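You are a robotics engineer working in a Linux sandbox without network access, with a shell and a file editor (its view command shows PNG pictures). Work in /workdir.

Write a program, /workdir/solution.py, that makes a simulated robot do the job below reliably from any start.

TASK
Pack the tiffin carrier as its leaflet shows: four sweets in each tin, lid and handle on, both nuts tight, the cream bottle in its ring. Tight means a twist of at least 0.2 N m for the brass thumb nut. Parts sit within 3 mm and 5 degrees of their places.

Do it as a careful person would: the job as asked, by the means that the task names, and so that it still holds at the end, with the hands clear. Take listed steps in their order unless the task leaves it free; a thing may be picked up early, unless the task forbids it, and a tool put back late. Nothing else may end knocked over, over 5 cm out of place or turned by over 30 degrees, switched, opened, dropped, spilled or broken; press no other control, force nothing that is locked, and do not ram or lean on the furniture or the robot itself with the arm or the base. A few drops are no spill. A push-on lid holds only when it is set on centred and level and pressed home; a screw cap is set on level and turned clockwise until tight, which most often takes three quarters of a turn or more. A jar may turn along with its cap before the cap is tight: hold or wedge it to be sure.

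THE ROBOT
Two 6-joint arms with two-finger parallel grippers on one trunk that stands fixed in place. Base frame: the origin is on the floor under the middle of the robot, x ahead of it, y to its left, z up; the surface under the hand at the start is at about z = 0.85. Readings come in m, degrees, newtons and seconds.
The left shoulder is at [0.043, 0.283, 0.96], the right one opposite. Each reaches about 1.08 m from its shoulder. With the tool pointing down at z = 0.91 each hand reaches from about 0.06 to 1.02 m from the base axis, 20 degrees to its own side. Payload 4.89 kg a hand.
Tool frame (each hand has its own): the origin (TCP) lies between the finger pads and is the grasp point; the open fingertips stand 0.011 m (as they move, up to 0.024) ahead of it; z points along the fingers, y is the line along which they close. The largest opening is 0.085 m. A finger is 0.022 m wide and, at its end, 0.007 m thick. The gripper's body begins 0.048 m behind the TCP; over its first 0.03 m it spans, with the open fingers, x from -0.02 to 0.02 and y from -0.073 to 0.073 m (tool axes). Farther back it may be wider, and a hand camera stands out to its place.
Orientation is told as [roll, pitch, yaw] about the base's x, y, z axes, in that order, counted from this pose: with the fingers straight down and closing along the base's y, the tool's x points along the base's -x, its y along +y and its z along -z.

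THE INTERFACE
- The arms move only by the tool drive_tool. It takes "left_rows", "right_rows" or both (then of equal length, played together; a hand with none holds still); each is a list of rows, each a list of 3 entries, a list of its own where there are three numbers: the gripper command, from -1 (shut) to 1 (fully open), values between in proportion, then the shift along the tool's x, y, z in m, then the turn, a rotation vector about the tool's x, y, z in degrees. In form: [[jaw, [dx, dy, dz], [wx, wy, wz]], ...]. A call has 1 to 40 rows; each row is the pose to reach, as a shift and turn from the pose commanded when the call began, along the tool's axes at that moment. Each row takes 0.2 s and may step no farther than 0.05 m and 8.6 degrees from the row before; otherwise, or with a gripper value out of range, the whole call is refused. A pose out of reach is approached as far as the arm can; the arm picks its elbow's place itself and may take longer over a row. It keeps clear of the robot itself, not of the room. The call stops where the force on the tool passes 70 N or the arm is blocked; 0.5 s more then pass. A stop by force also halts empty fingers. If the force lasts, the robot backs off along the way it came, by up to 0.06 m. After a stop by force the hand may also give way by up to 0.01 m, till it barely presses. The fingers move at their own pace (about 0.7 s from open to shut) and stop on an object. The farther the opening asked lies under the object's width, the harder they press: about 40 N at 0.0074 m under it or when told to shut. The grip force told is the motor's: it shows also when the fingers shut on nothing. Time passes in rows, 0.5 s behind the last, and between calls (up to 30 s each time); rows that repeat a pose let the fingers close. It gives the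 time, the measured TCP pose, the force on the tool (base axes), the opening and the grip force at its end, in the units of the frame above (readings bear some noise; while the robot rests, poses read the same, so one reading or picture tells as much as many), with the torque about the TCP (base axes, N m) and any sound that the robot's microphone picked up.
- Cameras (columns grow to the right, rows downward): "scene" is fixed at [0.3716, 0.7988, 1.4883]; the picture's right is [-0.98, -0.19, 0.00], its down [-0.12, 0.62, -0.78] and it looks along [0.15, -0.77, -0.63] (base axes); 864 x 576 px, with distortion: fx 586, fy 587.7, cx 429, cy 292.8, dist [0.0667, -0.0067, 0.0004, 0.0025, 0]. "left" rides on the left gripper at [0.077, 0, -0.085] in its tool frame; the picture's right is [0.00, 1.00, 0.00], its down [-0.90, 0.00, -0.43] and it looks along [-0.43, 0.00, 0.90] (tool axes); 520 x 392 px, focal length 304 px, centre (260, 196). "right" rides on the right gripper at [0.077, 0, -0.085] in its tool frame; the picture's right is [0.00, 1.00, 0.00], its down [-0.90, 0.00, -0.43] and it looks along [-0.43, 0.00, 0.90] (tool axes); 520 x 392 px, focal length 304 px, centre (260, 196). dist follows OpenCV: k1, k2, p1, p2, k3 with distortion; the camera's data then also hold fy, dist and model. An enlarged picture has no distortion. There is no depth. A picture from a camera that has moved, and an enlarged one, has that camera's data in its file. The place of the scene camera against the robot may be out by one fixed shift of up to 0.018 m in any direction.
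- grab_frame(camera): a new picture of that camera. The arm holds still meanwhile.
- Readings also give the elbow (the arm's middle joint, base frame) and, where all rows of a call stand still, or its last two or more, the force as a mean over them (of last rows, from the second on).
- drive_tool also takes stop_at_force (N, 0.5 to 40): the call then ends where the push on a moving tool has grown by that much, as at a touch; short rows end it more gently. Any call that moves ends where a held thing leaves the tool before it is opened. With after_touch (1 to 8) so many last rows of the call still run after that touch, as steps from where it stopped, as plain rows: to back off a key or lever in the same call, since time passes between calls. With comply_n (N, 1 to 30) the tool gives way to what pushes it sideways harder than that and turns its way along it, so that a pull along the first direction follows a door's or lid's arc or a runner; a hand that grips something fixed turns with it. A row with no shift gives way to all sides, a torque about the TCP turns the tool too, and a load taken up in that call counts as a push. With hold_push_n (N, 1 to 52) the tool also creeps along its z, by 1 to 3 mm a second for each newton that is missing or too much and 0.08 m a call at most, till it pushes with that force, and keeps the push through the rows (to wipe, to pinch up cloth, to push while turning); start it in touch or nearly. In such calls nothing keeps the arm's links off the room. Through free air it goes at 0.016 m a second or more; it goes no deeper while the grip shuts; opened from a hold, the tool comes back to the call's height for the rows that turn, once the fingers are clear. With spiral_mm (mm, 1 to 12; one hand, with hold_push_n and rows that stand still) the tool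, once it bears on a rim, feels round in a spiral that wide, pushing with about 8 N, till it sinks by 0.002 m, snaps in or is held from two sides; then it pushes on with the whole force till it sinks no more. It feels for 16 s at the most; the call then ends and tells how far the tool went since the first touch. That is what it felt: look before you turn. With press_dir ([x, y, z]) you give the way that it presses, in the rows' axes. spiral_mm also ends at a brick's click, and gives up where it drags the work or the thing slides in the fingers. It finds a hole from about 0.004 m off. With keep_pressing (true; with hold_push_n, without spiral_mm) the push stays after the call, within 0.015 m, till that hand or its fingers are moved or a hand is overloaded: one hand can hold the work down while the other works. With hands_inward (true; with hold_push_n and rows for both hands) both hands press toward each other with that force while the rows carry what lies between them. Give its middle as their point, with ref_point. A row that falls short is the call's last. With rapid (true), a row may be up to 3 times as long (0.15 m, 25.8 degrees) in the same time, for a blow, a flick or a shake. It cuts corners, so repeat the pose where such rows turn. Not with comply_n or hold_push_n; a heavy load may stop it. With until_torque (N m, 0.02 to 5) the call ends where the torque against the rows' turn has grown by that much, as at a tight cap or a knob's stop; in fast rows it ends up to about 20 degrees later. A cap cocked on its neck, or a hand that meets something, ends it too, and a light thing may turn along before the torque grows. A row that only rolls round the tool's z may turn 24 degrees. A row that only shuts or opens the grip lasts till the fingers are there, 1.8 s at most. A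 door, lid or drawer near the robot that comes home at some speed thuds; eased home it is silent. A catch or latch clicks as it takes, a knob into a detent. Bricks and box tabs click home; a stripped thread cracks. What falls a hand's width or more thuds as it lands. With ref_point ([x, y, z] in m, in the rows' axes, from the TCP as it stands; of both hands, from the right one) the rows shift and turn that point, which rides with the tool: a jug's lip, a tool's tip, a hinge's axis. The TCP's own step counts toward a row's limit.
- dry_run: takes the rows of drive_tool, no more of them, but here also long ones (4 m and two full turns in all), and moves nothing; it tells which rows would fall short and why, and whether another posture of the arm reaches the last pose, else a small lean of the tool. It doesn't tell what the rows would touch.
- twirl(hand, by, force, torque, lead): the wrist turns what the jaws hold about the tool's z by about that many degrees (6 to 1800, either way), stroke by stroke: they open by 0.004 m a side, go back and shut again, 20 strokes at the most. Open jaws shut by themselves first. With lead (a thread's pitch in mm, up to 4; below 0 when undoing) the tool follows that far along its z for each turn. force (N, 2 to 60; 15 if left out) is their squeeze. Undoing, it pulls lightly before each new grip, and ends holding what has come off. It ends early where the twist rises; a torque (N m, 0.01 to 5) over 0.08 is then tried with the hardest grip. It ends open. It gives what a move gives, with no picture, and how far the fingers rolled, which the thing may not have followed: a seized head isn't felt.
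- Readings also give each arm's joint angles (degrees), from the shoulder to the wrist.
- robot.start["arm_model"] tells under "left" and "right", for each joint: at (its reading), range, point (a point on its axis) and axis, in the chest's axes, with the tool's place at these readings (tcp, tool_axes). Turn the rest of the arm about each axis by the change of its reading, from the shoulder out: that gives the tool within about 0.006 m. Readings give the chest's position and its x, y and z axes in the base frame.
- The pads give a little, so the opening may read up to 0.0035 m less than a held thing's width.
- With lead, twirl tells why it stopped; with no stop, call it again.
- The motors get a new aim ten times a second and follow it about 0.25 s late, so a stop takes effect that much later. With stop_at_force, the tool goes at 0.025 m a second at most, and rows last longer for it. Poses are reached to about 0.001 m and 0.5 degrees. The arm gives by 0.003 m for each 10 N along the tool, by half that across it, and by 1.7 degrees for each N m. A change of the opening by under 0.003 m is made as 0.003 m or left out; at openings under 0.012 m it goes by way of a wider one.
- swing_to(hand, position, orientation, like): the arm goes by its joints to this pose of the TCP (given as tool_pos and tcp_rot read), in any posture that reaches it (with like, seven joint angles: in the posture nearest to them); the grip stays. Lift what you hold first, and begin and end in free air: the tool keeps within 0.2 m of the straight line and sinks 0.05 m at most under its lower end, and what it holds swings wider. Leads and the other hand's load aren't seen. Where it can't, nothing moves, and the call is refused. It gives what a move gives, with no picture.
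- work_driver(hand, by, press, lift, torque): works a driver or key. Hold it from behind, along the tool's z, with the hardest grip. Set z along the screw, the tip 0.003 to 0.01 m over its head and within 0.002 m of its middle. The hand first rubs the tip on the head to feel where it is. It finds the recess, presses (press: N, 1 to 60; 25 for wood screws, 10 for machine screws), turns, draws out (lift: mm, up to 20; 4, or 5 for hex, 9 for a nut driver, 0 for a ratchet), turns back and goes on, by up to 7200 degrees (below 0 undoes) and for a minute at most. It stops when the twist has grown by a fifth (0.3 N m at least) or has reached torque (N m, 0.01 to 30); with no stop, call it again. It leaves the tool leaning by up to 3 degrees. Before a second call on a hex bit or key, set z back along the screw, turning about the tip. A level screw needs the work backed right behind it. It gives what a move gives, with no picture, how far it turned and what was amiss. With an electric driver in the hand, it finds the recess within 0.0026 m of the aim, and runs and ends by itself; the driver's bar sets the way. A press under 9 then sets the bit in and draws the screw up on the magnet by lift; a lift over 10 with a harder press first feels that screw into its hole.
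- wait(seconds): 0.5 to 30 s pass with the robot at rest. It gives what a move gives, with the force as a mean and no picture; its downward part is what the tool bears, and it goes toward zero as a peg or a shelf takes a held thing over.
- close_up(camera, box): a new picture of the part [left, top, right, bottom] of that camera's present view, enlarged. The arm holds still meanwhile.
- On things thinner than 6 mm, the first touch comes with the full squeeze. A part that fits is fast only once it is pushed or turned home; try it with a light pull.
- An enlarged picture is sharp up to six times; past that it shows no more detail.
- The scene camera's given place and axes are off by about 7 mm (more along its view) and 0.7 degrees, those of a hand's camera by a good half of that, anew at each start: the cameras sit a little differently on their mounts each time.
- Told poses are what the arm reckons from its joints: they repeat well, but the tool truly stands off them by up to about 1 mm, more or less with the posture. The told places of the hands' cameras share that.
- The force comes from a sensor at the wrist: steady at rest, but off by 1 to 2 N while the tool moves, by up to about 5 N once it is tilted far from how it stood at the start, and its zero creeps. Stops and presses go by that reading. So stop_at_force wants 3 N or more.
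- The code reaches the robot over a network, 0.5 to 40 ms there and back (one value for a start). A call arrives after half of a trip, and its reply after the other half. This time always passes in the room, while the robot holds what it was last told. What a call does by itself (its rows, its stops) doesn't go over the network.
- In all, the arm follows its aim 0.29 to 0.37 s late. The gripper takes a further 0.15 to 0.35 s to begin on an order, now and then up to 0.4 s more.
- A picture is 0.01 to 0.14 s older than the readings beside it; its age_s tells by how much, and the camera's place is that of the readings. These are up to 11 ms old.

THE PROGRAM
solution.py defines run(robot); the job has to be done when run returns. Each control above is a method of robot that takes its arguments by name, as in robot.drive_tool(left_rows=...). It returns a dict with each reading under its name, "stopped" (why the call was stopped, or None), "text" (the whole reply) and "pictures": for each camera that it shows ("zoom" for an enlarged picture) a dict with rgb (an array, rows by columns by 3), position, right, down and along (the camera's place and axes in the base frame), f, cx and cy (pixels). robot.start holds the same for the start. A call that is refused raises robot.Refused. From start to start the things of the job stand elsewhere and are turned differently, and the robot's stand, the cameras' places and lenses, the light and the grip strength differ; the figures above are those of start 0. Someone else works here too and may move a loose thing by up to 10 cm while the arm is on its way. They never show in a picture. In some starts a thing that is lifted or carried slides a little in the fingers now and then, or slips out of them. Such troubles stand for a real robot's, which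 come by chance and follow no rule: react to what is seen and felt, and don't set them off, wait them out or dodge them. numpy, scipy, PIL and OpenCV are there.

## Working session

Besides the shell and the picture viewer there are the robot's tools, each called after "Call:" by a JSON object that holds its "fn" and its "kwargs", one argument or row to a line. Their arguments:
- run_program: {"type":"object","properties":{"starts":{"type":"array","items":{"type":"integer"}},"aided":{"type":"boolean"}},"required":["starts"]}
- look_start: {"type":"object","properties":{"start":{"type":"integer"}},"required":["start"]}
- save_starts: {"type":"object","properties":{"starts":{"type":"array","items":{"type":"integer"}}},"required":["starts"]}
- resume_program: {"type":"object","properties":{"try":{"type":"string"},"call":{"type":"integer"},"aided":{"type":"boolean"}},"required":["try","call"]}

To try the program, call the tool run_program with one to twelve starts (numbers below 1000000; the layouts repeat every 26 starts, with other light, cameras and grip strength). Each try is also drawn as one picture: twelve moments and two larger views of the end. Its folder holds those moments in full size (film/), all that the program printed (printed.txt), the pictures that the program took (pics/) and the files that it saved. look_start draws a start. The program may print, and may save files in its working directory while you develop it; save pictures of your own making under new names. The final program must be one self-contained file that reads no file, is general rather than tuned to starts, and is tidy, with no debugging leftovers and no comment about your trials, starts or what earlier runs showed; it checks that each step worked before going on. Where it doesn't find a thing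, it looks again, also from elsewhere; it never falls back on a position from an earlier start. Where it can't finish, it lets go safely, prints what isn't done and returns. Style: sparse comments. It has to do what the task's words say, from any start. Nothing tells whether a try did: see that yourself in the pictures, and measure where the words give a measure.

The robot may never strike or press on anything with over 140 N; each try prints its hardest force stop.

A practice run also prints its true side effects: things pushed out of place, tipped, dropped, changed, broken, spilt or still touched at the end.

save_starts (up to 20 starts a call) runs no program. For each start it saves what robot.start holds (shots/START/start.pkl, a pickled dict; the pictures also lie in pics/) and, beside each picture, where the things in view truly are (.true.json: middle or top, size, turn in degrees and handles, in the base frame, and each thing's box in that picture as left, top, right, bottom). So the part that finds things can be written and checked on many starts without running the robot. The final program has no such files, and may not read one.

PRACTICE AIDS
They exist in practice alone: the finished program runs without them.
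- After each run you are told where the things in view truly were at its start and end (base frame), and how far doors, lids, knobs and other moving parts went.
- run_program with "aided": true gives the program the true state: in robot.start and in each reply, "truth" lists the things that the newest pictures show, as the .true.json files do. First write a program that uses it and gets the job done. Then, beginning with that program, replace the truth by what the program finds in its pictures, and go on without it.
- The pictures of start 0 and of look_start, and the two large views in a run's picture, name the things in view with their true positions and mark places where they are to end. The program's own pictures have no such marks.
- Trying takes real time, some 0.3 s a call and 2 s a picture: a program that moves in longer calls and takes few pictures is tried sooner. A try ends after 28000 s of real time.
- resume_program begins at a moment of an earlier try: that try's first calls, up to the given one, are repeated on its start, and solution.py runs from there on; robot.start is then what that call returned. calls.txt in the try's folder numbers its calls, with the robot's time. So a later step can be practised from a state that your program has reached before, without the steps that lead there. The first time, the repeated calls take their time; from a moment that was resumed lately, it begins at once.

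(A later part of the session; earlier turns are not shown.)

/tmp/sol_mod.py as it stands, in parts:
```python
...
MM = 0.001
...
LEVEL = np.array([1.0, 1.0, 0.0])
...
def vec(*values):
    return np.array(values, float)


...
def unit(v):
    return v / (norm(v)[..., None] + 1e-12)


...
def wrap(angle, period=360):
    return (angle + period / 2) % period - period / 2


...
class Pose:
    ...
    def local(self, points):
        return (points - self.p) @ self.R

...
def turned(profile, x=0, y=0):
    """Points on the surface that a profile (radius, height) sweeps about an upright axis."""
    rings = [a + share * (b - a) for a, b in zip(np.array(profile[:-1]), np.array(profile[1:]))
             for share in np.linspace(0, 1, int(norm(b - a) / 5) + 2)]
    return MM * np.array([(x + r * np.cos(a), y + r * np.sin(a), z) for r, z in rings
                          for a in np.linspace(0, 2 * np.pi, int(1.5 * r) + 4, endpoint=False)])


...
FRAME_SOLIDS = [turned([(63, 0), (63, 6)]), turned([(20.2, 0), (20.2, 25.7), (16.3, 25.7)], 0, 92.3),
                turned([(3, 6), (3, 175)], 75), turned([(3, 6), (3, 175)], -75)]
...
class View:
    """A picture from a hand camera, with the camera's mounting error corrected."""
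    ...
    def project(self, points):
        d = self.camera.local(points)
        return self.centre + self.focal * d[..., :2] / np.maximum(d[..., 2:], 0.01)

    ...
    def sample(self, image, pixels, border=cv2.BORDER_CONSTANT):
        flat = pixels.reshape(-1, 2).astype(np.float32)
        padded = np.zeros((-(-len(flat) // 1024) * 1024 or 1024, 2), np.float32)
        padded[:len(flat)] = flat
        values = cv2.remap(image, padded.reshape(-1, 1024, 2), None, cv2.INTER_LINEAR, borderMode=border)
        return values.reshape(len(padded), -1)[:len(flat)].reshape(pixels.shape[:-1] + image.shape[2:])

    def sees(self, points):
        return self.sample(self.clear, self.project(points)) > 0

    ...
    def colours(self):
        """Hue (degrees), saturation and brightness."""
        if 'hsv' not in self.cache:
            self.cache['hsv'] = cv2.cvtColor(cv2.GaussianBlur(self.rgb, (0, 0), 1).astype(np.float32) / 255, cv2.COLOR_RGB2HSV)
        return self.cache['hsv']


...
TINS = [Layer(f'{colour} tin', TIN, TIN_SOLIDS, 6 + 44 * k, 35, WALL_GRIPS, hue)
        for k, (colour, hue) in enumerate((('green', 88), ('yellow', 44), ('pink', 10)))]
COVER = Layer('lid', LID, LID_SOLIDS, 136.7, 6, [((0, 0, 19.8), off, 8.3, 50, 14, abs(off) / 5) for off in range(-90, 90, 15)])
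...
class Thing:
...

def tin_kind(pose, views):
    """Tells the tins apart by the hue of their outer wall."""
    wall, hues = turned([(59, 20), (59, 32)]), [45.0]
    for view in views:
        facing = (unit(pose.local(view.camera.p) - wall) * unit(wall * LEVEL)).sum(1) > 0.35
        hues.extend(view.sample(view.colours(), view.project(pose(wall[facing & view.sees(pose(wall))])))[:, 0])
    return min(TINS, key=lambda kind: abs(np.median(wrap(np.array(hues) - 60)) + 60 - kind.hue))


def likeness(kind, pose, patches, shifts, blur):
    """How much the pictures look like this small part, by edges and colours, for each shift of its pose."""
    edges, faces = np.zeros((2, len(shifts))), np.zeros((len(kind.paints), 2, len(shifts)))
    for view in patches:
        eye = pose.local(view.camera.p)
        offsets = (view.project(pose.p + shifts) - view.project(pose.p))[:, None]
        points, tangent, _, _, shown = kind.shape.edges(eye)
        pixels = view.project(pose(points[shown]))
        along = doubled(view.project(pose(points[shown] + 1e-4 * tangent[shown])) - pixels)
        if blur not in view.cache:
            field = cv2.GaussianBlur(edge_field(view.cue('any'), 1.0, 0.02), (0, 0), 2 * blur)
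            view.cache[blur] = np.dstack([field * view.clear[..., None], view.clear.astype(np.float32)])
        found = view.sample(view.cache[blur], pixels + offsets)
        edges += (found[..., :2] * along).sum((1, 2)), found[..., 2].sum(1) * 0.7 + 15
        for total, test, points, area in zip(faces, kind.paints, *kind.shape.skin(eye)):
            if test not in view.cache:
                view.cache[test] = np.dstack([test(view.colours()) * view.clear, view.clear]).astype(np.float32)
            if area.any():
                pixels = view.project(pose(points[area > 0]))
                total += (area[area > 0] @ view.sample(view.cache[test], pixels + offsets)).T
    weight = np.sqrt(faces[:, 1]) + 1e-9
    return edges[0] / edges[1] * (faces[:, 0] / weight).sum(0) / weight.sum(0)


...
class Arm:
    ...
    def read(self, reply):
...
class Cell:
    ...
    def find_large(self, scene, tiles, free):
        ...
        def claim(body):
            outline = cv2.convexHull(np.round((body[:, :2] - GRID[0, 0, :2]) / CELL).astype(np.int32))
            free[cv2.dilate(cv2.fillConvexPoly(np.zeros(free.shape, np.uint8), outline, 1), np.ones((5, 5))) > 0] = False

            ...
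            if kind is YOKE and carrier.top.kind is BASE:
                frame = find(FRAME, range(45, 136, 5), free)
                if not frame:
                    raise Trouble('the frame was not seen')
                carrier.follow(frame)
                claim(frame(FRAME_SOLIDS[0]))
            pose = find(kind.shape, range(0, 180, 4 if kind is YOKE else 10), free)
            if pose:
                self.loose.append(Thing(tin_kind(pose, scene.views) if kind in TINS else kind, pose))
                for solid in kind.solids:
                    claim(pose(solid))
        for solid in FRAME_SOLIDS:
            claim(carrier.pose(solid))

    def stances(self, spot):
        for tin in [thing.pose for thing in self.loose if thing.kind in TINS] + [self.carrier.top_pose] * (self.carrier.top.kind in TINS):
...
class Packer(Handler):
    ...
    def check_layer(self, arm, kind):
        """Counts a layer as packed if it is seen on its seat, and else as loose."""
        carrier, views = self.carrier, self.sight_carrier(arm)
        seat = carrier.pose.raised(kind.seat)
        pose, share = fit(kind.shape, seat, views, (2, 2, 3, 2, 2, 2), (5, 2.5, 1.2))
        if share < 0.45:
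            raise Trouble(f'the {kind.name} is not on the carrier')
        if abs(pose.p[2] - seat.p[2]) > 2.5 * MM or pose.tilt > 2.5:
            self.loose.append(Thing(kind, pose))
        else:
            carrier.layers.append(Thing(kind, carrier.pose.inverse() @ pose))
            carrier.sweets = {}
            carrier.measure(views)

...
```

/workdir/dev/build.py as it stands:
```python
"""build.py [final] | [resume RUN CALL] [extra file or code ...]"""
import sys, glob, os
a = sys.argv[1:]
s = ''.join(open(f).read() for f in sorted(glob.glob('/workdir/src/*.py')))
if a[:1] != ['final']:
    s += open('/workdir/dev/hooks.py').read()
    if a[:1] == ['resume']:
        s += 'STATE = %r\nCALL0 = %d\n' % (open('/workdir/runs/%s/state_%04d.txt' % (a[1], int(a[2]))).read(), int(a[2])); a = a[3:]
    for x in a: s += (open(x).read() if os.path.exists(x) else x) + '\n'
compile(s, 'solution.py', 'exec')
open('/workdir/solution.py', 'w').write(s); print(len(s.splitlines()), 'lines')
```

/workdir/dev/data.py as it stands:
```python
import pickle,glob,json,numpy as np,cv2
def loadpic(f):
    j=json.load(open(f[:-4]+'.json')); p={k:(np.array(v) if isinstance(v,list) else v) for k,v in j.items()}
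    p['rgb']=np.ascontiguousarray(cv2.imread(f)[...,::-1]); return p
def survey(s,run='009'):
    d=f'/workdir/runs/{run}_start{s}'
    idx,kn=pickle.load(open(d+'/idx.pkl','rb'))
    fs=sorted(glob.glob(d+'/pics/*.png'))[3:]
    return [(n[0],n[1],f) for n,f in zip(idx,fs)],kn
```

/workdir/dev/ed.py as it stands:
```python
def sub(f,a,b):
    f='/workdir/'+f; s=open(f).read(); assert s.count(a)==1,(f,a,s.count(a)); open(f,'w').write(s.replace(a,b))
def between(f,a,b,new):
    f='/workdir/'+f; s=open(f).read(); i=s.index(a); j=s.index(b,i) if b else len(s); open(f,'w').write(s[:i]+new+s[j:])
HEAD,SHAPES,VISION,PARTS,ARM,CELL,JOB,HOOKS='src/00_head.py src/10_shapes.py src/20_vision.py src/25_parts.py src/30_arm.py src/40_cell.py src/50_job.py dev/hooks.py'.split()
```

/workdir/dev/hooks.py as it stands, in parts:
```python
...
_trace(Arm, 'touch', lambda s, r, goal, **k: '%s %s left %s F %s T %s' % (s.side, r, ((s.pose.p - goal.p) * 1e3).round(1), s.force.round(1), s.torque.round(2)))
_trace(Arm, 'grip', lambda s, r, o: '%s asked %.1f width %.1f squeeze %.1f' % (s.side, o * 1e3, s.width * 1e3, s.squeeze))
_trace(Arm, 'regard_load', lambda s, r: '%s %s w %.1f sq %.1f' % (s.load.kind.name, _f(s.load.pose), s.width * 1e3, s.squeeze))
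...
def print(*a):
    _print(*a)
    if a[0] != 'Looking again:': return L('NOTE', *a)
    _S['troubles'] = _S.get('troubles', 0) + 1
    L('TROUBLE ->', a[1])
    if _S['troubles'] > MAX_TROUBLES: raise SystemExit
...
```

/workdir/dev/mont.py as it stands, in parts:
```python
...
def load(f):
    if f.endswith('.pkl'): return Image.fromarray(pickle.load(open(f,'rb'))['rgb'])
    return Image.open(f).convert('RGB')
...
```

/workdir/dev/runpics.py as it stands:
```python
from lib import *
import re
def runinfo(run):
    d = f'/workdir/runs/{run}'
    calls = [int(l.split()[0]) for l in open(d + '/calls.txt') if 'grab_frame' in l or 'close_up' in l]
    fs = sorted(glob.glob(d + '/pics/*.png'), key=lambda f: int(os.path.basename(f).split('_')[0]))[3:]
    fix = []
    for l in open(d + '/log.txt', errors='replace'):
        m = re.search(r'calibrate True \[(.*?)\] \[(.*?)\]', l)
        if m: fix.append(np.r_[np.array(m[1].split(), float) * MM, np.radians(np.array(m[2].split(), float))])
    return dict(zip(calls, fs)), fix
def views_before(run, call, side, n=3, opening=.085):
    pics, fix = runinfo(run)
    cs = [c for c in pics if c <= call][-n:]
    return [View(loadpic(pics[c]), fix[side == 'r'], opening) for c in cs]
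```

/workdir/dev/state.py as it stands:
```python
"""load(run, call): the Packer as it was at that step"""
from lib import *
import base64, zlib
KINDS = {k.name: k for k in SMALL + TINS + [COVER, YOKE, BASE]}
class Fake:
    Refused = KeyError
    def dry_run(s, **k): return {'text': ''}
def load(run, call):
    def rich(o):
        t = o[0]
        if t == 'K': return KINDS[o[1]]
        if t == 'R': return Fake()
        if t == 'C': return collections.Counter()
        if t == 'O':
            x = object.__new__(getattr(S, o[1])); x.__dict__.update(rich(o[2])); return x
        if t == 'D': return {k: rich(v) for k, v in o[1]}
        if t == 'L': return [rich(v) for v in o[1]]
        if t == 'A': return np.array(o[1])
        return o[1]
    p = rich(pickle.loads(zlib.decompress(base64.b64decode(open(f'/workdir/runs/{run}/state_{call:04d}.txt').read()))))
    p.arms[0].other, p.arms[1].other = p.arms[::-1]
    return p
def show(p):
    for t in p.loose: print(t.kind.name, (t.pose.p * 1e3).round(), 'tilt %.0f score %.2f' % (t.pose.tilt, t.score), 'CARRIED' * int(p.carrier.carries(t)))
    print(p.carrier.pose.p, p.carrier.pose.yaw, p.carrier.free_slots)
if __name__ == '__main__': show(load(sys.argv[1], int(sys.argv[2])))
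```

```bash
cd /workdir/dev; export OMP_NUM_THREADS=1 OPENBLAS_NUM_THREADS=1; cat > t63.py <<'EOF'
from state import *
from runpics import *
import re
from multiprocessing import Pool
def job(run):
    try:
        pics,fix=runinfo(run)
        calls={int(l.split()[0]):l for l in open(f'/workdir/runs/{run}/calls.txt')}
        L=open(f'/workdir/runs/{run}/log.txt',errors='replace').read()
        m=re.findall(r'\[(\d+) \d+\]  fit find \((\S+) (\S+) (\S+) t',L)[:3]; call=int(m[0][0])
        full=[c for c in pics if 'grab_frame' in calls[c] and c<=call][2:]
        views=[View(loadpic(pics[c]),fix['right' in calls[c]],.085) for c in full]
        tins=sorted([vec(*map(float,x[1:]))*MM for x in m],key=lambda p:-p[1])
        return run,views,[Pose(t) for t in tins]
    except Exception as e: return run,None,e
if __name__=='__main__':
    runs=[f.split('/')[3] for f in sorted(glob.glob('/workdir/runs/03[3-7]*/log.txt')+glob.glob('/workdir/runs/029*/log.txt'))]
    with Pool(4) as P: R=[r for r in P.map(job,runs) if r[1]]
    pickle.dump(R,open('/tmp/tins.pkl','wb'))
    for run,views,tins in R:
        out=[]
        for pose in tins:
            wall,H=turned([(59,20),(59,32)]),[]
            for view in views:
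                facing=(unit(pose.local(view.camera.p)-wall)*unit(wall*LEVEL)).sum(1)>0.35
                H.extend(view.sample(view.colours(),view.project(pose(wall[facing&view.sees(pose(wall))]))))
            H=np.array(H).reshape(-1,3); h=wrap(H[:,0]-60)+60
            out.append('%3d: h %s s %.2f v %.2f'%(len(H),np.percentile(h,[20,50,80]).round().astype(int) if len(H) else '',np.median(H[:,1]),np.median(H[:,2])))
        print(run[:3],run[9:],' | '.join(out))
EOF
python3 t63.py 2>/dev/null; nproc
```

```text
033 130 177: h [84 88 94] s 0.43 v 0.53 | 179: h [42 43 44] s 0.66 v 0.63 | 148: h [ 8 12 15] s 0.56 v 0.43
033 135 204: h [80 87 95] s 0.42 v 0.52 | 202: h [44 45 54] s 0.42 v 0.74 | 142: h [ 7 12 16] s 0.45 v 0.58
033 140 180: h [78 86 95] s 0.44 v 0.39 | 199: h [40 42 42] s 0.65 v 0.60 | 130: h [ 2  9 35] s 0.37 v 0.49
033 149 230: h [ 84  90 102] s 0.42 v 0.53 | 227: h [42 42 43] s 0.68 v 0.70 | 169: h [11 13 17] s 0.52 v 0.54
034 130 178: h [84 88 94] s 0.44 v 0.53 | 180: h [43 43 44] s 0.66 v 0.64 | 148: h [ 9 12 16] s 0.56 v 0.44
034 135 204: h [81 87 95] s 0.41 v 0.52 | 202: h [44 45 54] s 0.42 v 0.74 | 144: h [ 8 12 16] s 0.44 v 0.59
034 140 180: h [78 85 94] s 0.44 v 0.39 | 203: h [40 42 42] s 0.65 v 0.60 | 133: h [ 0  9 32] s 0.35 v 0.49
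034 149 234: h [ 84  90 101] s 0.42 v 0.53 | 231: h [42 42 43] s 0.68 v 0.70 | 168: h [11 13 17] s 0.53 v 0.53
035 163 205: h [78 83 88] s 0.49 v 0.36 | 200: h [36 42 43] s 0.61 v 0.61 | 138: h [ 9 10 13] s 0.49 v 0.55
035 167 183: h [ 83  93 109] s 0.41 v 0.51 | 247: h [42 44 45] s 0.66 v 0.73 |  95: h [-31   6 160] s 0.23 v 0.60
035 170 244: h [76 82 87] s 0.43 v 0.50 | 244: h [40 41 43] s 0.71 v 0.65 | 112: h [17 26 35] s 0.57 v 0.46
035 171 232: h [67 75 80] s 0.45 v 0.50 | 219: h [38 39 41] s 0.66 v 0.73 | 151: h [11 13 17] s 0.57 v 0.53
035 172 197: h [82 90 99] s 0.44 v 0.39 | 233: h [43 44 45] s 0.70 v 0.52 | 153: h [ 8 12 18] s 0.57 v 0.38
035 176 210: h [72 84 90] s 0.47 v 0.41 | 229: h [38 42 43] s 0.59 v 0.61 | 152: h [14 16 20] s 0.62 v 0.49
035 178 167: h [ 87  94 101] s 0.40 v 0.45 | 198: h [43 44 45] s 0.67 v 0.60 | 133: h [17 20 25] s 0.62 v 0.39
035 179 160: h [ 88  94 112] s 0.39 v 0.52 | 245: h [43 44 44] s 0.60 v 0.67 | 130: h [11 14 17] s 0.51 v 0.51
036 179 156: h [ 87  93 109] s 0.40 v 0.52 | 241: h [43 44 45] s 0.60 v 0.68 | 131: h [11 14 17] s 0.51 v 0.50
036 186 206: h [ 83  90 111] s 0.42 v 0.47 | 214: h [43 44 46] s 0.63 v 0.66 | 142: h [18 22 30] s 0.65 v 0.40
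036 188 178: h [59 66 72] s 0.52 v 0.50 | 237: h [38 39 42] s 0.71 v 0.67 | 143: h [20 23 28] s 0.70 v 0.40
036 190 203: h [85 88 92] s 0.51 v 0.39 | 206: h [45 48 49] s 0.65 v 0.53 | 152: h [15 23 33] s 0.67 v 0.30
036 194 175: h [ 78  89 112] s 0.41 v 0.43 | 205: h [41 42 43] s 0.68 v 0.57 | 155: h [-21   4  13] s 0.45 v 0.39
036 195 176: h [75 87 95] s 0.42 v 0.46 | 220: h [42 44 45] s 0.66 v 0.78 | 156: h [ 8 10 13] s 0.48 v 0.67
036 199 229: h [ 86  92 106] s 0.44 v 0.43 | 208: h [43 44 45] s 0.63 v 0.60 | 151: h [12 17 21] s 0.55 v 0.47
036 200 209: h [ 92  98 119] s 0.38 v 0.45 | 237: h [43 44 45] s 0.66 v 0.57 | 152: h [ 4 12 15] s 0.55 v 0.44
037 179 160: h [ 87  93 110] s 0.40 v 0.52 | 233: h [43 44 45] s 0.60 v 0.66 | 129: h [12 14 17] s 0.52 v 0.49
037 186 205: h [ 83  91 112] s 0.42 v 0.46 | 215: h [43 44 46] s 0.62 v 0.67 | 144: h [18 22 30] s 0.67 v 0.39
037 188 178: h [60 66 71] s 0.53 v 0.49 | 242: h [38 39 42] s 0.71 v 0.66 | 141: h [19 22 28] s 0.70 v 0.40
037 203 191: h [72 80 94] s 0.41 v 0.66 | 212: h [38 39 40] s 0.74 v 0.79 | 148: h [15 18 21] s 0.61 v 0.72
037 206 234: h [72 77 83] s 0.46 v 0.45 | 234: h [36 39 41] s 0.67 v 0.66 | 146: h [22 26 31] s 0.78 v 0.34
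037 210 201: h [87 93 97] s 0.40 v 0.52 | 223: h [43 44 45] s 0.62 v 0.62 | 143: h [13 18 23] s 0.65 v 0.41
037 215 219: h [83 87 93] s 0.43 v 0.44 | 237: h [39 41 42] s 0.60 v 0.61 | 144: h [13 17 23] s 0.62 v 0.38
037 222 228: h [ 93 100 104] s 0.38 v 0.42 | 218: h [44 48 77] s 0.58 v 0.54 | 103: h [ 4  8 19] s 0.41 v 0.46
1
```

```bash
cd /workdir/dev; export OMP_NUM_THREADS=1 OPENBLAS_NUM_THREADS=1; python3 - <<'EOF'
from ed import *
between(PARTS, "def tin_kind(pose, views):", "def likeness(", '''def wall_hue(pose, views):
    wall, hues = turned([(59, 20), (59, 32)]), [45.0]
    for view in views:
        facing = (unit(pose.local(view.camera.p) - wall) * unit(wall * LEVEL)).sum(1) > 0.35
        hues.extend(view.sample(view.colours(), view.project(pose(wall[facing & view.sees(pose(wall))])))[:, 0])
    return np.median(wrap(np.array(hues) - 60)) + 60


def tell_apart(tins, kinds, views):
    """Shares these kinds out among the tins by the hues of their walls, which the light may shift all together."""
    hues = [wall_hue(tin.pose, views) for tin in tins]
    best = min(itertools.permutations(kinds, len(tins)),
               key=lambda order: sum(min(abs(kind.hue - hue), 35) ** 2 for kind, hue in zip(order, hues)))
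    for tin, kind in zip(tins, best):
        tin.kind = kind


''')
sub(PARTS, "(('green', 88), ('yellow', 44), ('pink', 10))", "(('green', 76), ('yellow', 43), ('pink', 20))")
sub(CELL, "self.loose.append(Thing(tin_kind(pose, scene.views) if kind in TINS else kind, pose))", "self.loose.append(Thing(kind, pose))")
sub(CELL, '''        for solid in FRAME_SOLIDS:
            claim(carrier.pose(solid))
''', '''        for solid in FRAME_SOLIDS:
            claim(carrier.pose(solid))
        tell_apart([thing for thing in self.loose if thing.kind in TINS], TINS[len(carrier.layers) - 1:], scene.views)
''')
EOF
cat > t64.py <<'EOF'
from lib import *
import itertools
R=pickle.load(open('/tmp/tins.pkl','rb')); bad=0
for run,views,tins in R:
    for idx in [(0,1,2),(2,0,1),(0,1),(0,2),(1,2),(0,),(1,),(2,)]:
        T=[Thing(TINS[0],tins[i]) for i in idx]; tell_apart(T,TINS,views)
        if [TINS.index(t.kind) for t in T]!=list(idx): bad+=1; print(run,idx)
tell_apart([],[],views); print(len(R),bad)
EOF
python3 t64.py; grep -n "tin_kind" hooks.py; sed -i "s/_trace(Arm, 'grip', lambda s, r, o: /_trace(Arm, 'grip', lambda s, r, o, rows=5: /" hooks.py; sed -n '/^def _trace/,/^_trace/p' hooks.py; sed -n 88,100p hooks.py | cut -c1-220
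```

```text
32 0
def _trace(cls, name, show=None):
    f = getattr(cls, name)
    def g(self, *a, **k):
        t0 = _time.process_time()
        try: r = f(self, *a, **k)
        except Trouble as e:
            L('trouble in', name, e); raise
        if show: L(name, show(self, r, *a, **k), 'cpu %.1f' % (_time.process_time() - t0))
        return r
    setattr(cls, name, g)
_trace(Arm, 'touch', lambda s, r, goal, **k: '%s %s left %s F %s T %s' % (s.side, r, ((s.pose.p - goal.p) * 1e3).round(1), s.force.round(1), s.torque.round(2)))
        try: r = f(self, *a, **k)
        except Trouble as e:
            L('trouble in', name, e); raise
        if show: L(name, show(self, r, *a, **k), 'cpu %.1f' % (_time.process_time() - t0))
        return r
    setattr(cls, name, g)
_trace(Arm, 'touch', lambda s, r, goal, **k: '%s %s left %s F %s T %s' % (s.side, r, ((s.pose.p - goal.p) * 1e3).round(1), s.force.round(1), s.torque.round(2)))
_trace(Arm, 'grip', lambda s, r, o, rows=5: '%s asked %.1f width %.1f squeeze %.1f' % (s.side, o * 1e3, s.width * 1e3, s.squeeze))
_trace(Arm, 'regard_load', lambda s, r: '%s %s w %.1f sq %.1f' % (s.load.kind.name, _f(s.load.pose), s.width * 1e3, s.squeeze))
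_trace(Handler, 'seek', lambda s, r, *a: '%s %s %s hold %s yaw %.0f lean %s' % (r[0].side, r[1].kind.name, _f(r[1].pose), (r[2].pose.p * 1e3).round(0), *[np.round(v) for v in yaw_and_lean(r[2].pose.R)]))
_trace(Handler, 'set_aside', lambda s, r, arm: _f(s.loose[-1].pose))
_trace(Cell, 'survey', lambda s, r: ' | '.join('%s %s' % (k.name[:3], ' '.join('%.0f' % (t.score * 100) + ('/%.0f' % t.pose.tilt) * int(t.pose.tilt > 3) for t in sorted(s.loose, key=lambda t: -t.score) if t.kind is k and
_trace(Cell, 'calibrate', lambda s, r, arm, tin: '%s %s %s' % (r, (arm.fix[:3] * 1e3).round(1), np.degrees(arm.fix[3:]).round(2)))
```

```bash
cd /workdir; sed -i "/^_trace(Arm, 'regard_load'/i _trace(Arm, 'felt', lambda s, r: '%.2f' % r)\n_trace(Arm, 'pinch_gently', lambda s, r, o: '%s ask %.1f' % (s.load.kind.name[:3], s.opening * 1e3))" dev/hooks.py; python3 dev/build.py 'MAX_TROUBLES=7'; python3 -c "import ast;ast.parse(open('solution.py').read())"
```

```text
2043 lines
```

Call:
{"fn": "run_program", "kwargs": {
  "starts": [188,206,234,239,243,245,250,254]
}}

```text
start 188: the program ran to its end; ended at 1684 s after 1066 calls; force stops 0; side effects: none; picture: runs/042_start188/film.png
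truly, at the start (base frame, m): tiffin frame middle [0.639, -0.025, 0.945], turned -90.0 degrees; green tiffin tin middle [0.734, 0.325, 0.882], turned -8.0 degrees; coconut pudding middle [0.642, -0.371, 0.868], turned -21.0 degrees; coconut pudding middle [0.619, -0.295, 0.868], turned 80.0 degrees; coconut pudding middle [0.544, -0.218, 0.868], turned -159.0 degrees; coconut pudding middle [0.428, -0.154, 0.865], turned 149.0 degrees; yellow tiffin tin middle [0.668, 0.15, 0.882], turned 0.0 degrees; golden yolk sweet middle [0.619, -0.23, 0.871], turned -151.0 degrees; golden yolk sweet middle [0.819, -0.3, 0.863], turned -147.0 degrees; golden yolk sweet middle [0.678, -0.236, 0.871], turned 124.0 degrees; golden yolk sweet middle [0.662, -0.172, 0.871], turned -173.0 degrees; pink tiffin tin middle [0.505, -0.34, 0.882], turned -90.0 degrees; flower dumpling middle [0.745, -0.404, 0.871], turned 13.0 degrees; flower dumpling middle [0.742, -0.302, 0.871], turned 107.0 degrees; flower dumpling middle [0.742, -0.236, 0.871], turned 124.0 degrees; flower dumpling middle [0.78, -0.126, 0.867], turned 117.0 degrees
truly, at the end (base frame, m): tiffin frame middle [0.64, -0.026, 0.945], turned -92.0 degrees; green tiffin tin middle [0.665, -0.026, 0.888], turned -91.0 degrees; yellow tiffin tin middle [0.664, -0.026, 0.932], turned 89.0 degrees; pink tiffin tin middle [0.664, -0.027, 0.976], turned 89.0 degrees; blue tiffin lid middle [0.664, -0.027, 1.004], turned -91.0 degrees; little cream bottle middle [0.572, -0.024, 0.901], turned 98.0 degrees; brass thumb nut middle [0.666, 0.049, 1.03], turned -63.0 degrees; brass thumb nut middle [0.662, -0.101, 1.03], turned 28.0 degrees; cookie can lid middle [0.72, 0.65, 0.952], turned 90.0 degrees; empty cookie can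 middle [0.72, 0.54, 0.9], turned 90.0 degrees; cookie can lid middle [0.715, 0.435, 0.852], turned 90.0 degrees; cashew cookie middle [0.72, 0.65, 0.893], turned 90.0 degrees
The carrier is packed.

start 206: the program ran to its end; ended at 1624 s after 1006 calls; force stops 0; side effects: none; picture: runs/042_start206/film.png
truly, at the start (base frame, m): tiffin frame middle [0.591, -0.07, 0.945], turned -90.0 degrees; green tiffin tin middle [0.642, 0.323, 0.882], turned 156.0 degrees; coconut pudding middle [0.567, -0.413, 0.868], turned 90.0 degrees; coconut pudding middle [0.567, -0.347, 0.868], turned 107.0 degrees; coconut pudding middle [0.567, -0.281, 0.868], turned 124.0 degrees; coconut pudding middle [0.583, -0.212, 0.868], turned 53.0 degrees; yellow tiffin tin middle [0.62, 0.105, 0.882], turned 0.0 degrees; golden yolk sweet middle [0.627, -0.427, 0.871], turned -54.0 degrees; golden yolk sweet middle [0.631, -0.347, 0.871], turned 107.0 degrees; golden yolk sweet middle [0.653, -0.277, 0.871], turned -175.0 degrees; golden yolk sweet middle [0.656, -0.194, 0.871], turned 21.0 degrees; pink tiffin tin middle [0.458, -0.385, 0.882], turned -90.0 degrees; flower dumpling middle [0.505, -0.269, 0.871], turned -83.0 degrees; flower dumpling middle [0.771, -0.36, 0.863], turned 47.0 degrees; flower dumpling middle [0.74, -0.277, 0.863], turned -18.0 degrees; flower dumpling middle [0.711, -0.184, 0.871], turned -76.0 degrees
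truly, at the end (base frame, m): tiffin frame middle [0.588, -0.068, 0.945], turned -89.0 degrees; green tiffin tin middle [0.612, -0.068, 0.888], turned 92.0 degrees; yellow tiffin tin middle [0.612, -0.067, 0.932], turned 91.0 degrees; golden yolk sweet middle [0.587, -0.092, 0.929], turned -123.0 degrees; pink tiffin tin middle [0.614, -0.068, 0.976], turned 91.0 degrees; blue tiffin lid middle [0.613, -0.068, 1.004], turned 91.0 degrees; tiffin handle middle [0.613, -0.067, 1.033], turned -89.0 degrees; little cream bottle middle [0.52, -0.069, 0.901], turned 59.0 degrees; brass thumb nut middle [0.611, 0.007, 1.03], turned -40.0 degrees; brass thumb nut middle [0.614, -0.142, 1.03], turned 59.0 degrees; cookie can lid middle [0.67, 0.6, 0.952], turned 90.0 degrees; empty cookie can middle [0.67, 0.49, 0.9], turned 90.0 degrees; cashew cookie middle [0.67, 0.6, 0.893], turned 90.0 degrees; full cookie can middle [0.67, 0.6, 0.9], turned 90.0 degrees; cashew cookie middle [0.67, 0.6, 0.884], turned 90.0 degrees; cashew cookie middle [0.67, 0.6, 0.875], turned 90.0 degrees
The carrier is packed.

start 234: the program ran to its end; ended at 1951 s after 1273 calls; force stops 0; side effects: none; picture: runs/042_start234/film.png
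truly, at the start (base frame, m): tiffin frame middle [0.641, -0.02, 0.945], turned -90.0 degrees; green tiffin tin middle [0.745, 0.326, 0.882], turned -3.0 degrees; coconut pudding middle [0.753, -0.393, 0.868], turned 162.0 degrees; coconut pudding middle [0.627, -0.43, 0.864], turned 136.0 degrees; coconut pudding middle [0.558, -0.153, 0.868], turned 10.0 degrees; coconut pudding middle [0.433, -0.014, 0.865], turned -98.0 degrees; yellow tiffin tin middle [0.67, 0.155, 0.882], turned 0.0 degrees; golden yolk sweet middle [0.681, -0.363, 0.871], turned 90.0 degrees; golden yolk sweet middle [0.656, -0.291, 0.871], turned -108.0 degrees; golden yolk sweet middle [0.784, -0.245, 0.867], turned -84.0 degrees; golden yolk sweet middle [0.686, -0.214, 0.871], turned 31.0 degrees; pink tiffin tin middle [0.495, -0.359, 0.882], turned 90.0 degrees; flower dumpling middle [0.578, -0.233, 0.871], turned -159.0 degrees; flower dumpling middle [0.728, -0.278, 0.871], turned 89.0 degrees; flower dumpling middle [0.788, -0.104, 0.863], turned -104.0 degrees; flower dumpling middle [0.745, -0.165, 0.871], turned 141.0 degrees
truly, at the end (base frame, m): tiffin frame middle [0.642, -0.019, 0.945], turned -90.0 degrees; green tiffin tin middle [0.665, -0.019, 0.888], turned -90.0 degrees; yellow tiffin tin middle [0.666, -0.02, 0.932], turned 90.0 degrees; pink tiffin tin middle [0.666, -0.02, 0.976], turned -90.0 degrees; blue tiffin lid middle [0.665, -0.019, 1.004], turned -90.0 degrees; little cream bottle middle [0.573, -0.019, 0.901], turned -114.0 degrees; brass thumb nut middle [0.665, 0.056, 1.03], turned 14.0 degrees; cookie can lid middle [0.72, 0.65, 0.952], turned 90.0 degrees; empty cookie can middle [0.72, 0.54, 0.9], turned 90.0 degrees; cookie can lid middle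 [0.715, 0.435, 0.852], turned 90.0 degrees; cashew cookie middle [0.72, 0.65, 0.893], turned 90.0 degrees
Looking again: the coconut pudding is no longer there
The carrier is packed.

start 239: the program ran to its end; ended at 1668 s after 1058 calls; force stops 0; side effects: none; picture: runs/042_start239/film.png
truly, at the start (base frame, m): tiffin frame middle [0.591, -0.07, 0.945], turned -90.0 degrees; green tiffin tin middle [0.614, 0.291, 0.882], turned -80.0 degrees; coconut pudding middle [0.702, -0.42, 0.868], turned 78.0 degrees; coconut pudding middle [0.553, -0.354, 0.868], turned 77.0 degrees; coconut pudding middle [0.484, -0.278, 0.868], turned -165.0 degrees; coconut pudding middle [0.515, -0.216, 0.868], turned 37.0 degrees; yellow tiffin tin middle [0.62, 0.105, 0.882], turned 0.0 degrees; golden yolk sweet middle [0.631, -0.413, 0.871], turned 90.0 degrees; golden yolk sweet middle [0.631, -0.347, 0.871], turned 107.0 degrees; golden yolk sweet middle [0.734, -0.133, 0.867], turned 65.0 degrees; golden yolk sweet middle [0.615, -0.194, 0.871], turned -76.0 degrees; pink tiffin tin middle [0.443, -0.454, 0.882], turned -87.0 degrees; flower dumpling middle [0.543, -0.466, 0.871], turned 162.0 degrees; flower dumpling middle [0.765, -0.356, 0.863], turned 105.0 degrees; flower dumpling middle [0.695, -0.281, 0.871], turned 124.0 degrees; flower dumpling middle [0.714, -0.216, 0.871], turned -4.0 degrees
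truly, at the end (base frame, m): tiffin frame middle [0.59, -0.069, 0.945], turned -92.0 degrees; green tiffin tin middle [0.615, -0.071, 0.888], turned -92.0 degrees; yellow tiffin tin middle [0.614, -0.07, 0.932], turned 88.0 degrees; pink tiffin tin middle [0.614, -0.07, 0.976], turned 88.0 degrees; blue tiffin lid middle [0.615, -0.07, 1.004], turned -92.0 degrees; tiffin handle middle [0.615, -0.071, 1.033], turned -92.0 degrees; little cream bottle middle [0.523, -0.067, 0.901], turned 4.0 degrees; brass thumb nut middle [0.617, 0.005, 1.03], turned 149.0 degrees; brass thumb nut middle [0.612, -0.145, 1.03], turned -98.0 degrees; cookie can lid middle [0.67, 0.6, 0.952], turned 90.0 degrees; empty cookie can middle [0.67, 0.49, 0.9], turned 90.0 degrees; cashew cookie middle [0.67, 0.6, 0.893], turned 90.0 degrees; full cookie can middle [0.67, 0.6, 0.9], turned 90.0 degrees; cashew cookie middle [0.67, 0.6, 0.884], turned 90.0 degrees; cashew cookie middle [0.67, 0.6, 0.875], turned 90.0 degrees; cookie can lid middle [0.665, 0.385, 0.852], turned 90.0 degrees
The carrier is packed.

start 243: the program ran to its end; ended at 1790 s after 1124 calls; force stops 0; side effects: none; picture: runs/042_start243/film.png
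truly, at the start (base frame, m): tiffin frame middle [0.691, -0.12, 0.945], turned -90.0 degrees; green tiffin tin middle [0.809, 0.239, 0.882], turned -20.0 degrees; coconut pudding middle [0.514, -0.368, 0.868], turned 162.0 degrees; coconut pudding middle [0.817, -0.475, 0.868], turned 97.0 degrees; coconut pudding middle [0.569, -0.069, 0.868], turned 72.0 degrees; coconut pudding middle [0.642, -0.248, 0.868], turned 161.0 degrees; yellow tiffin tin middle [0.72, 0.055, 0.882], turned 0.0 degrees; golden yolk sweet middle [0.461, -0.254, 0.865], turned -67.0 degrees; golden yolk sweet middle [0.731, -0.397, 0.871], turned 107.0 degrees; golden yolk sweet middle [0.704, -0.239, 0.871], turned -171.0 degrees; golden yolk sweet middle [0.779, -0.252, 0.871], turned 154.0 degrees; pink tiffin tin middle [0.527, -0.503, 0.882], turned 112.0 degrees; flower dumpling middle [0.761, -0.463, 0.871], turned -122.0 degrees; flower dumpling middle [0.866, -0.418, 0.863], turned 14.0 degrees; flower dumpling middle [0.833, -0.326, 0.867], turned -95.0 degrees; flower dumpling middle [0.844, -0.276, 0.863], turned 0.0 degrees
truly, at the end (base frame, m): tiffin frame middle [0.691, -0.119, 0.945], turned -90.0 degrees; green tiffin tin middle [0.715, -0.119, 0.888], turned -90.0 degrees; coconut pudding middle [0.691, -0.095, 0.882], turned 2.0 degrees; yellow tiffin tin middle [0.715, -0.12, 0.932], turned 90.0 degrees; pink tiffin tin middle [0.716, -0.119, 0.976], turned -90.0 degrees; blue tiffin lid middle [0.716, -0.12, 1.004], turned 90.0 degrees; tiffin handle middle [0.716, -0.118, 1.033], turned -89.0 degrees; little cream bottle middle [0.624, -0.12, 0.901], turned 25.0 degrees; brass thumb nut middle [0.716, -0.194, 1.03], turned 5.0 degrees; brass thumb nut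 middle [0.715, -0.044, 1.03], turned 13.0 degrees; cookie can lid middle [0.77, 0.55, 0.952], turned 90.0 degrees
The carrier is packed.

start 245: the program ran to its end; ended at 2229 s after 1578 calls; force stops 0; side effects: none; picture: runs/042_start245/film.png
truly, at the start (base frame, m): tiffin frame middle [0.691, 0.03, 0.945], turned -90.0 degrees; green tiffin tin middle [0.798, 0.421, 0.882], turned -117.0 degrees; coconut pudding middle [0.681, -0.382, 0.864], turned 25.0 degrees; coconut pudding middle [0.655, -0.296, 0.868], turned -159.0 degrees; coconut pudding middle [0.667, -0.181, 0.868], turned 124.0 degrees; coconut pudding middle [0.525, 0.107, 0.868], turned 112.0 degrees; yellow tiffin tin middle [0.72, 0.205, 0.882], turned 0.0 degrees; golden yolk sweet middle [0.739, -0.331, 0.871], turned -14.0 degrees; golden yolk sweet middle [0.726, -0.268, 0.871], turned 70.0 degrees; golden yolk sweet middle [0.731, -0.181, 0.871], turned 124.0 degrees; golden yolk sweet middle [0.753, -0.122, 0.871], turned -106.0 degrees; pink tiffin tin middle [0.536, -0.359, 0.882], turned -79.0 degrees; flower dumpling middle [0.6, -0.145, 0.871], turned 108.0 degrees; flower dumpling middle [0.795, -0.247, 0.871], turned 107.0 degrees; flower dumpling middle [0.832, -0.152, 0.867], turned -79.0 degrees; flower dumpling middle [0.814, -0.057, 0.871], turned 179.0 degrees
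truly, at the end (base frame, m): tiffin frame middle [0.691, 0.031, 0.945], turned -91.0 degrees; green tiffin tin middle [0.716, 0.03, 0.888], turned 89.0 degrees; yellow tiffin tin middle [0.716, 0.031, 0.932], turned 89.0 degrees; pink tiffin tin middle [0.716, 0.031, 0.976], turned 89.0 degrees; blue tiffin lid middle [0.715, 0.031, 1.004], turned -91.0 degrees; tiffin handle middle [0.716, 0.03, 1.033], turned -91.0 degrees; little cream bottle middle [0.623, 0.033, 0.901], turned 25.0 degrees; brass thumb nut middle [0.717, 0.106, 1.03], turned -65.0 degrees; brass thumb nut middle [0.714, -0.044, 1.03], turned -164.0 degrees
Looking again: the coconut pudding is no longer there
Looking again: the right arm did not arrive (stopped in row 5 (right hand): the held thing left the tool; the commanded pose is now the measured one)
Looking again: the right arm did not arrive (stopped in row 5 (right hand): the held thing left the tool; the commanded pose is now the measured one)
The carrier is packed.

start 250: the program ran to its end; ended at 1778 s after 1129 calls; force stops 0; side effects: none; picture: runs/042_start250/film.png
truly, at the start (base frame, m): tiffin frame middle [0.653, 0.023, 0.945], turned -92.0 degrees; green tiffin tin middle [0.659, 0.368, 0.882], turned 178.0 degrees; coconut pudding middle [0.601, -0.392, 0.865], turned 174.0 degrees; coconut pudding middle [0.558, -0.306, 0.868], turned 119.0 degrees; coconut pudding middle [0.502, -0.158, 0.868], turned -19.0 degrees; coconut pudding middle [0.519, 0.051, 0.868], turned 159.0 degrees; yellow tiffin tin middle [0.62, 0.205, 0.882], turned 0.0 degrees; golden yolk sweet middle [0.573, -0.237, 0.871], turned 101.0 degrees; golden yolk sweet middle [0.631, -0.247, 0.871], turned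 107.0 degrees; golden yolk sweet middle [0.631, -0.181, 0.871], turned 124.0 degrees; golden yolk sweet middle [0.631, -0.115, 0.871], turned 141.0 degrees; pink tiffin tin middle [0.458, -0.285, 0.882], turned -90.0 degrees; flower dumpling middle [0.368, -0.153, 0.865], turned 97.0 degrees; flower dumpling middle [0.695, -0.247, 0.871], turned 107.0 degrees; flower dumpling middle [0.695, -0.181, 0.871], turned 124.0 degrees; flower dumpling middle [0.733, -0.122, 0.867], turned 40.0 degrees
truly, at the end (base frame, m): tiffin frame middle [0.652, 0.023, 0.945], turned -92.0 degrees; green tiffin tin middle [0.676, 0.022, 0.888], turned 88.0 degrees; coconut pudding middle [0.702, 0.046, 0.882], turned 77.0 degrees; yellow tiffin tin middle [0.676, 0.022, 0.932], turned -92.0 degrees; pink tiffin tin middle [0.676, 0.022, 0.976], turned -92.0 degrees; blue tiffin lid middle [0.676, 0.022, 1.004], turned -92.0 degrees; tiffin handle middle [0.676, 0.021, 1.033], turned -93.0 degrees; little cream bottle middle [0.584, 0.026, 0.901], turned 86.0 degrees; brass thumb nut middle [0.679, 0.097, 1.03], turned 119.0 degrees; empty cookie can middle [0.67, 0.59, 0.9], turned 90.0 degrees; cookie can lid middle [0.665, 0.485, 0.852], turned 90.0 degrees; cookie can lid middle [0.67, 0.7, 0.952], turned 90.0 degrees; wafer rolls bag middle [0.719, -0.439, 0.863]; cashew cookie middle [0.67, 0.7, 0.893], turned 90.0 degrees; full cookie can middle [0.67, 0.7, 0.9], turned 90.0 degrees; cashew cookie middle [0.67, 0.7, 0.884], turned 90.0 degrees
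The carrier is packed.

start 254: the program ran to its end; ended at 1760 s after 1177 calls; force stops 0; side effects: none; picture: runs/042_start254/film.png
truly, at the start (base frame, m): tiffin frame middle [0.641, -0.07, 0.945], turned -90.0 degrees; green tiffin tin middle [0.667, 0.332, 0.882], turned 90.0 degrees; coconut pudding middle [0.619, -0.478, 0.865], turned -22.0 degrees; coconut pudding middle [0.441, -0.187, 0.868], turned -20.0 degrees; coconut pudding middle [0.546, -0.191, 0.868], turned -64.0 degrees; coconut pudding middle [0.555, -0.259, 0.868], turned -25.0 degrees; yellow tiffin tin middle [0.67, 0.105, 0.882], turned 0.0 degrees; golden yolk sweet middle [0.62, -0.386, 0.871], turned -60.0 degrees; golden yolk sweet middle [0.678, -0.363, 0.871], turned -78.0 degrees; golden yolk sweet middle [0.681, -0.281, 0.871], turned 124.0 degrees; golden yolk sweet middle [0.681, -0.215, 0.871], turned 141.0 degrees; pink tiffin tin middle [0.508, -0.385, 0.882], turned -90.0 degrees; flower dumpling middle [0.617, -0.275, 0.871], turned 60.0 degrees; flower dumpling middle [0.816, -0.364, 0.863], turned 10.0 degrees; flower dumpling middle [0.787, -0.266, 0.863], turned 87.0 degrees; flower dumpling middle [0.781, -0.212, 0.867], turned 81.0 degrees
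truly, at the end (base frame, m): tiffin frame middle [0.64, -0.071, 0.945], turned -91.0 degrees; green tiffin tin middle [0.665, -0.071, 0.888], turned -91.0 degrees; yellow tiffin tin middle [0.665, -0.072, 0.932], turned 89.0 degrees; pink tiffin tin middle [0.665, -0.072, 0.976], turned 89.0 degrees; blue tiffin lid middle [0.664, -0.071, 1.004], turned 89.0 degrees; tiffin handle middle [0.664, -0.072, 1.033], turned -91.0 degrees; little cream bottle middle [0.572, -0.07, 0.901], turned -166.0 degrees; brass thumb nut middle [0.665, 0.003, 1.03], turned 64.0 degrees; brass thumb nut middle [0.662, -0.146, 1.03], turned -101.0 degrees; cookie can lid middle [0.72, 0.6, 0.952], turned 90.0 degrees; empty cookie can middle [0.72, 0.49, 0.9], turned 90.0 degrees; cashew cookie middle [0.72, 0.6, 0.893], turned 90.0 degrees; full cookie can middle [0.72, 0.6, 0.9], turned 90.0 degrees; cookie can lid middle [0.715, 0.385, 0.852], turned 90.0 degrees
Looking again: the left arm did not arrive (stopped in row 4 (left hand): the held thing left the tool; the commanded pose is now the measured one)
The carrier is packed.
```

```bash
cd /workdir; cat > dev/pinches.py <<'EOF'
import glob,sys,re,collections,numpy as np
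R=[]
for f in sorted(glob.glob('/workdir/runs/%s*/log.txt'%sys.argv[1])):
    run=f.split('/')[3]; tries=[];b=0;cur=None
    for l in open(f,errors='replace'):
        if '] seek ' in l: tries=[];b=0;cur=None
        if 'held thing left' in l and 'drive_tool' in l and cur is None: b+=1
        m=re.search(r'\] felt ([\d.]+)',l)
        if m: tries.append(float(m[1]))
        m=re.search(r'\[(\d+) \d+\] pinch_gently (\w+) ask ([\d.]+)',l)
        if m: cur=dict(run=run,call=int(m[1]),kind=m[2],ask=float(m[3]),n=len(tries),felt=tries[-1],b=b,sq=[],lost=False); R.append(cur)
        m=re.search(r'regard_load .* sq ([-\d.]+)',l)
        if m and cur: cur['sq'].append(float(m[1]))
        if cur and 'TROUBLE ->' in l and not cur['lost']: cur['lost']=l.strip()[:120]
        if 'check_sweets' in l or 'set_aside' in l: cur=None if cur and cur['sq'] else cur
for k in ('coc','gol','flo'):
    Q=[r for r in R if r['kind']==k]
    print(k,len(Q),'bounce',sum(r['b']>0 for r in Q),'tries',np.percentile([r['n'] for r in Q],[10,50,90,100]),'mean %.1f'%np.mean([r['n'] for r in Q]),'ask',np.percentile([r['ask'] for r in Q],[0,10,50,90]),'later sq',np.percentile([np.mean(r['sq']) for r in Q if r['sq']],[0,10,50,90]).round(2))
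for r in R:
    if r['b'] or r['lost']: print(r)
EOF
python3 dev/pinches.py 042; grep -h "TROUBLE ->" runs/042*/log.txt | cut -c1-150
```

```text
coc 39 bounce 8 tries [ 1.   2.   7.4 11. ] mean 3.3 ask [28.9  30.46 31.6  31.6 ] later sq [0.1  0.26 0.43 1.09]
gol 36 bounce 1 tries [1.  1.  2.5 4. ] mean 1.4 ask [31.4  31.55 31.6  31.6 ] later sq [0.43 0.92 1.43 2.42]
flo 39 bounce 5 tries [1. 2. 7. 8.] mean 3.4 ask [30.3 30.6 31.6 31.6] later sq [0.07 0.25 0.53 0.84]
{'run': '042_start188', 'call': 686, 'kind': 'flo', 'ask': 31.4, 'n': 4, 'felt': 0.6, 'b': 1, 'sq': [0.0, 0.3], 'lost': False}
{'run': '042_start234', 'call': 372, 'kind': 'coc', 'ask': 30.6, 'n': 7, 'felt': 0.6, 'b': 1, 'sq': [0.3, 0.4], 'lost': False}
{'run': '042_start234', 'call': 459, 'kind': 'coc', 'ask': 29.9, 'n': 9, 'felt': 1.43, 'b': 1, 'sq': [1.0, 1.6], 'lost': False}
{'run': '042_start234', 'call': 513, 'kind': 'coc', 'ask': 29.4, 'n': 10, 'felt': 0.78, 'b': 1, 'sq': [1.0, 0.6, 1.5], 'lost': False}
{'run': '042_start239', 'call': 317, 'kind': 'coc', 'ask': 28.9, 'n': 11, 'felt': 0.57, 'b': 1, 'sq': [0.4, 0.3, 1.1], 'lost': False}
{'run': '042_start243', 'call': 305, 'kind': 'coc', 'ask': 31.6, 'n': 2, 'felt': 0.68, 'b': 1, 'sq': [0.1, 0.4, 0.1], 'lost': False}
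{'run': '042_start243', 'call': 467, 'kind': 'gol', 'ask': 31.6, 'n': 1, 'felt': 1.75, 'b': 1, 'sq': [2.3, 2.0, 1.8], 'lost': False}
{'run': '042_start243', 'call': 649, 'kind': 'flo', 'ask': 30.9, 'n': 6, 'felt': 0.6, 'b': 1, 'sq': [0.3, 0.4, 0.9], 'lost': False}
{'run': '042_start245', 'call': 302, 'kind': 'coc', 'ask': 30.9, 'n': 6, 'felt': 0.85, 'b': 3, 'sq': [0.3], 'lost': False}
{'run': '042_start245', 'call': 431, 'kind': 'coc', 'ask': 31.5, 'n': 3, 'felt': 0.57, 'b': 1, 'sq': [0.5, 0.1], 'lost': False}
{'run': '042_start245', 'call': 475, 'kind': 'coc', 'ask': 29.4, 'n': 10, 'felt': 0.8, 'b': 1, 'sq': [1.3, 0.7, 0.4], 'lost': False}
{'run': '042_start245', 'call': 749, 'kind': 'flo', 'ask': 30.6, 'n': 7, 'felt': 0.57, 'b': 1, 'sq': [0.3, 0.0, 0.4], 'lost': False}
{'run': '042_start245', 'call': 810, 'kind': 'flo', 'ask': 30.3, 'n': 8, 'felt': 0.65, 'b': 1, 'sq': [0.2, 0.7, 0.9], 'lost': False}
{'run': '042_start245', 'call': 849, 'kind': 'flo', 'ask': 31.6, 'n': 2, 'felt': 0.97, 'b': 0, 'sq': [1.3], 'lost': '[851 987] TROUBLE -> the right arm did not arrive (stopped in row 5 (right hand): the held thing left the tool; the comm'}
{'run': '042_start250', 'call': 667, 'kind': 'flo', 'ask': 30.6, 'n': 7, 'felt': 0.75, 'b': 1, 'sq': [1.1, 0.4], 'lost': False}
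[175 164] TROUBLE -> the coconut pudding is no longer there
[317 356] TROUBLE -> the coconut pudding is no longer there
[851 987] TROUBLE -> the right arm did not arrive (stopped in row 5 (right hand): the held thing left the tool; the commanded pose is now the measured
[1202 1470] TROUBLE -> the right arm did not arrive (stopped in row 5 (right hand): the held thing left the tool; the commanded pose is now the measur
[751 889] TROUBLE -> the left arm did not arrive (stopped in row 4 (left hand): the held thing left the tool; the commanded pose is now the measured o
```

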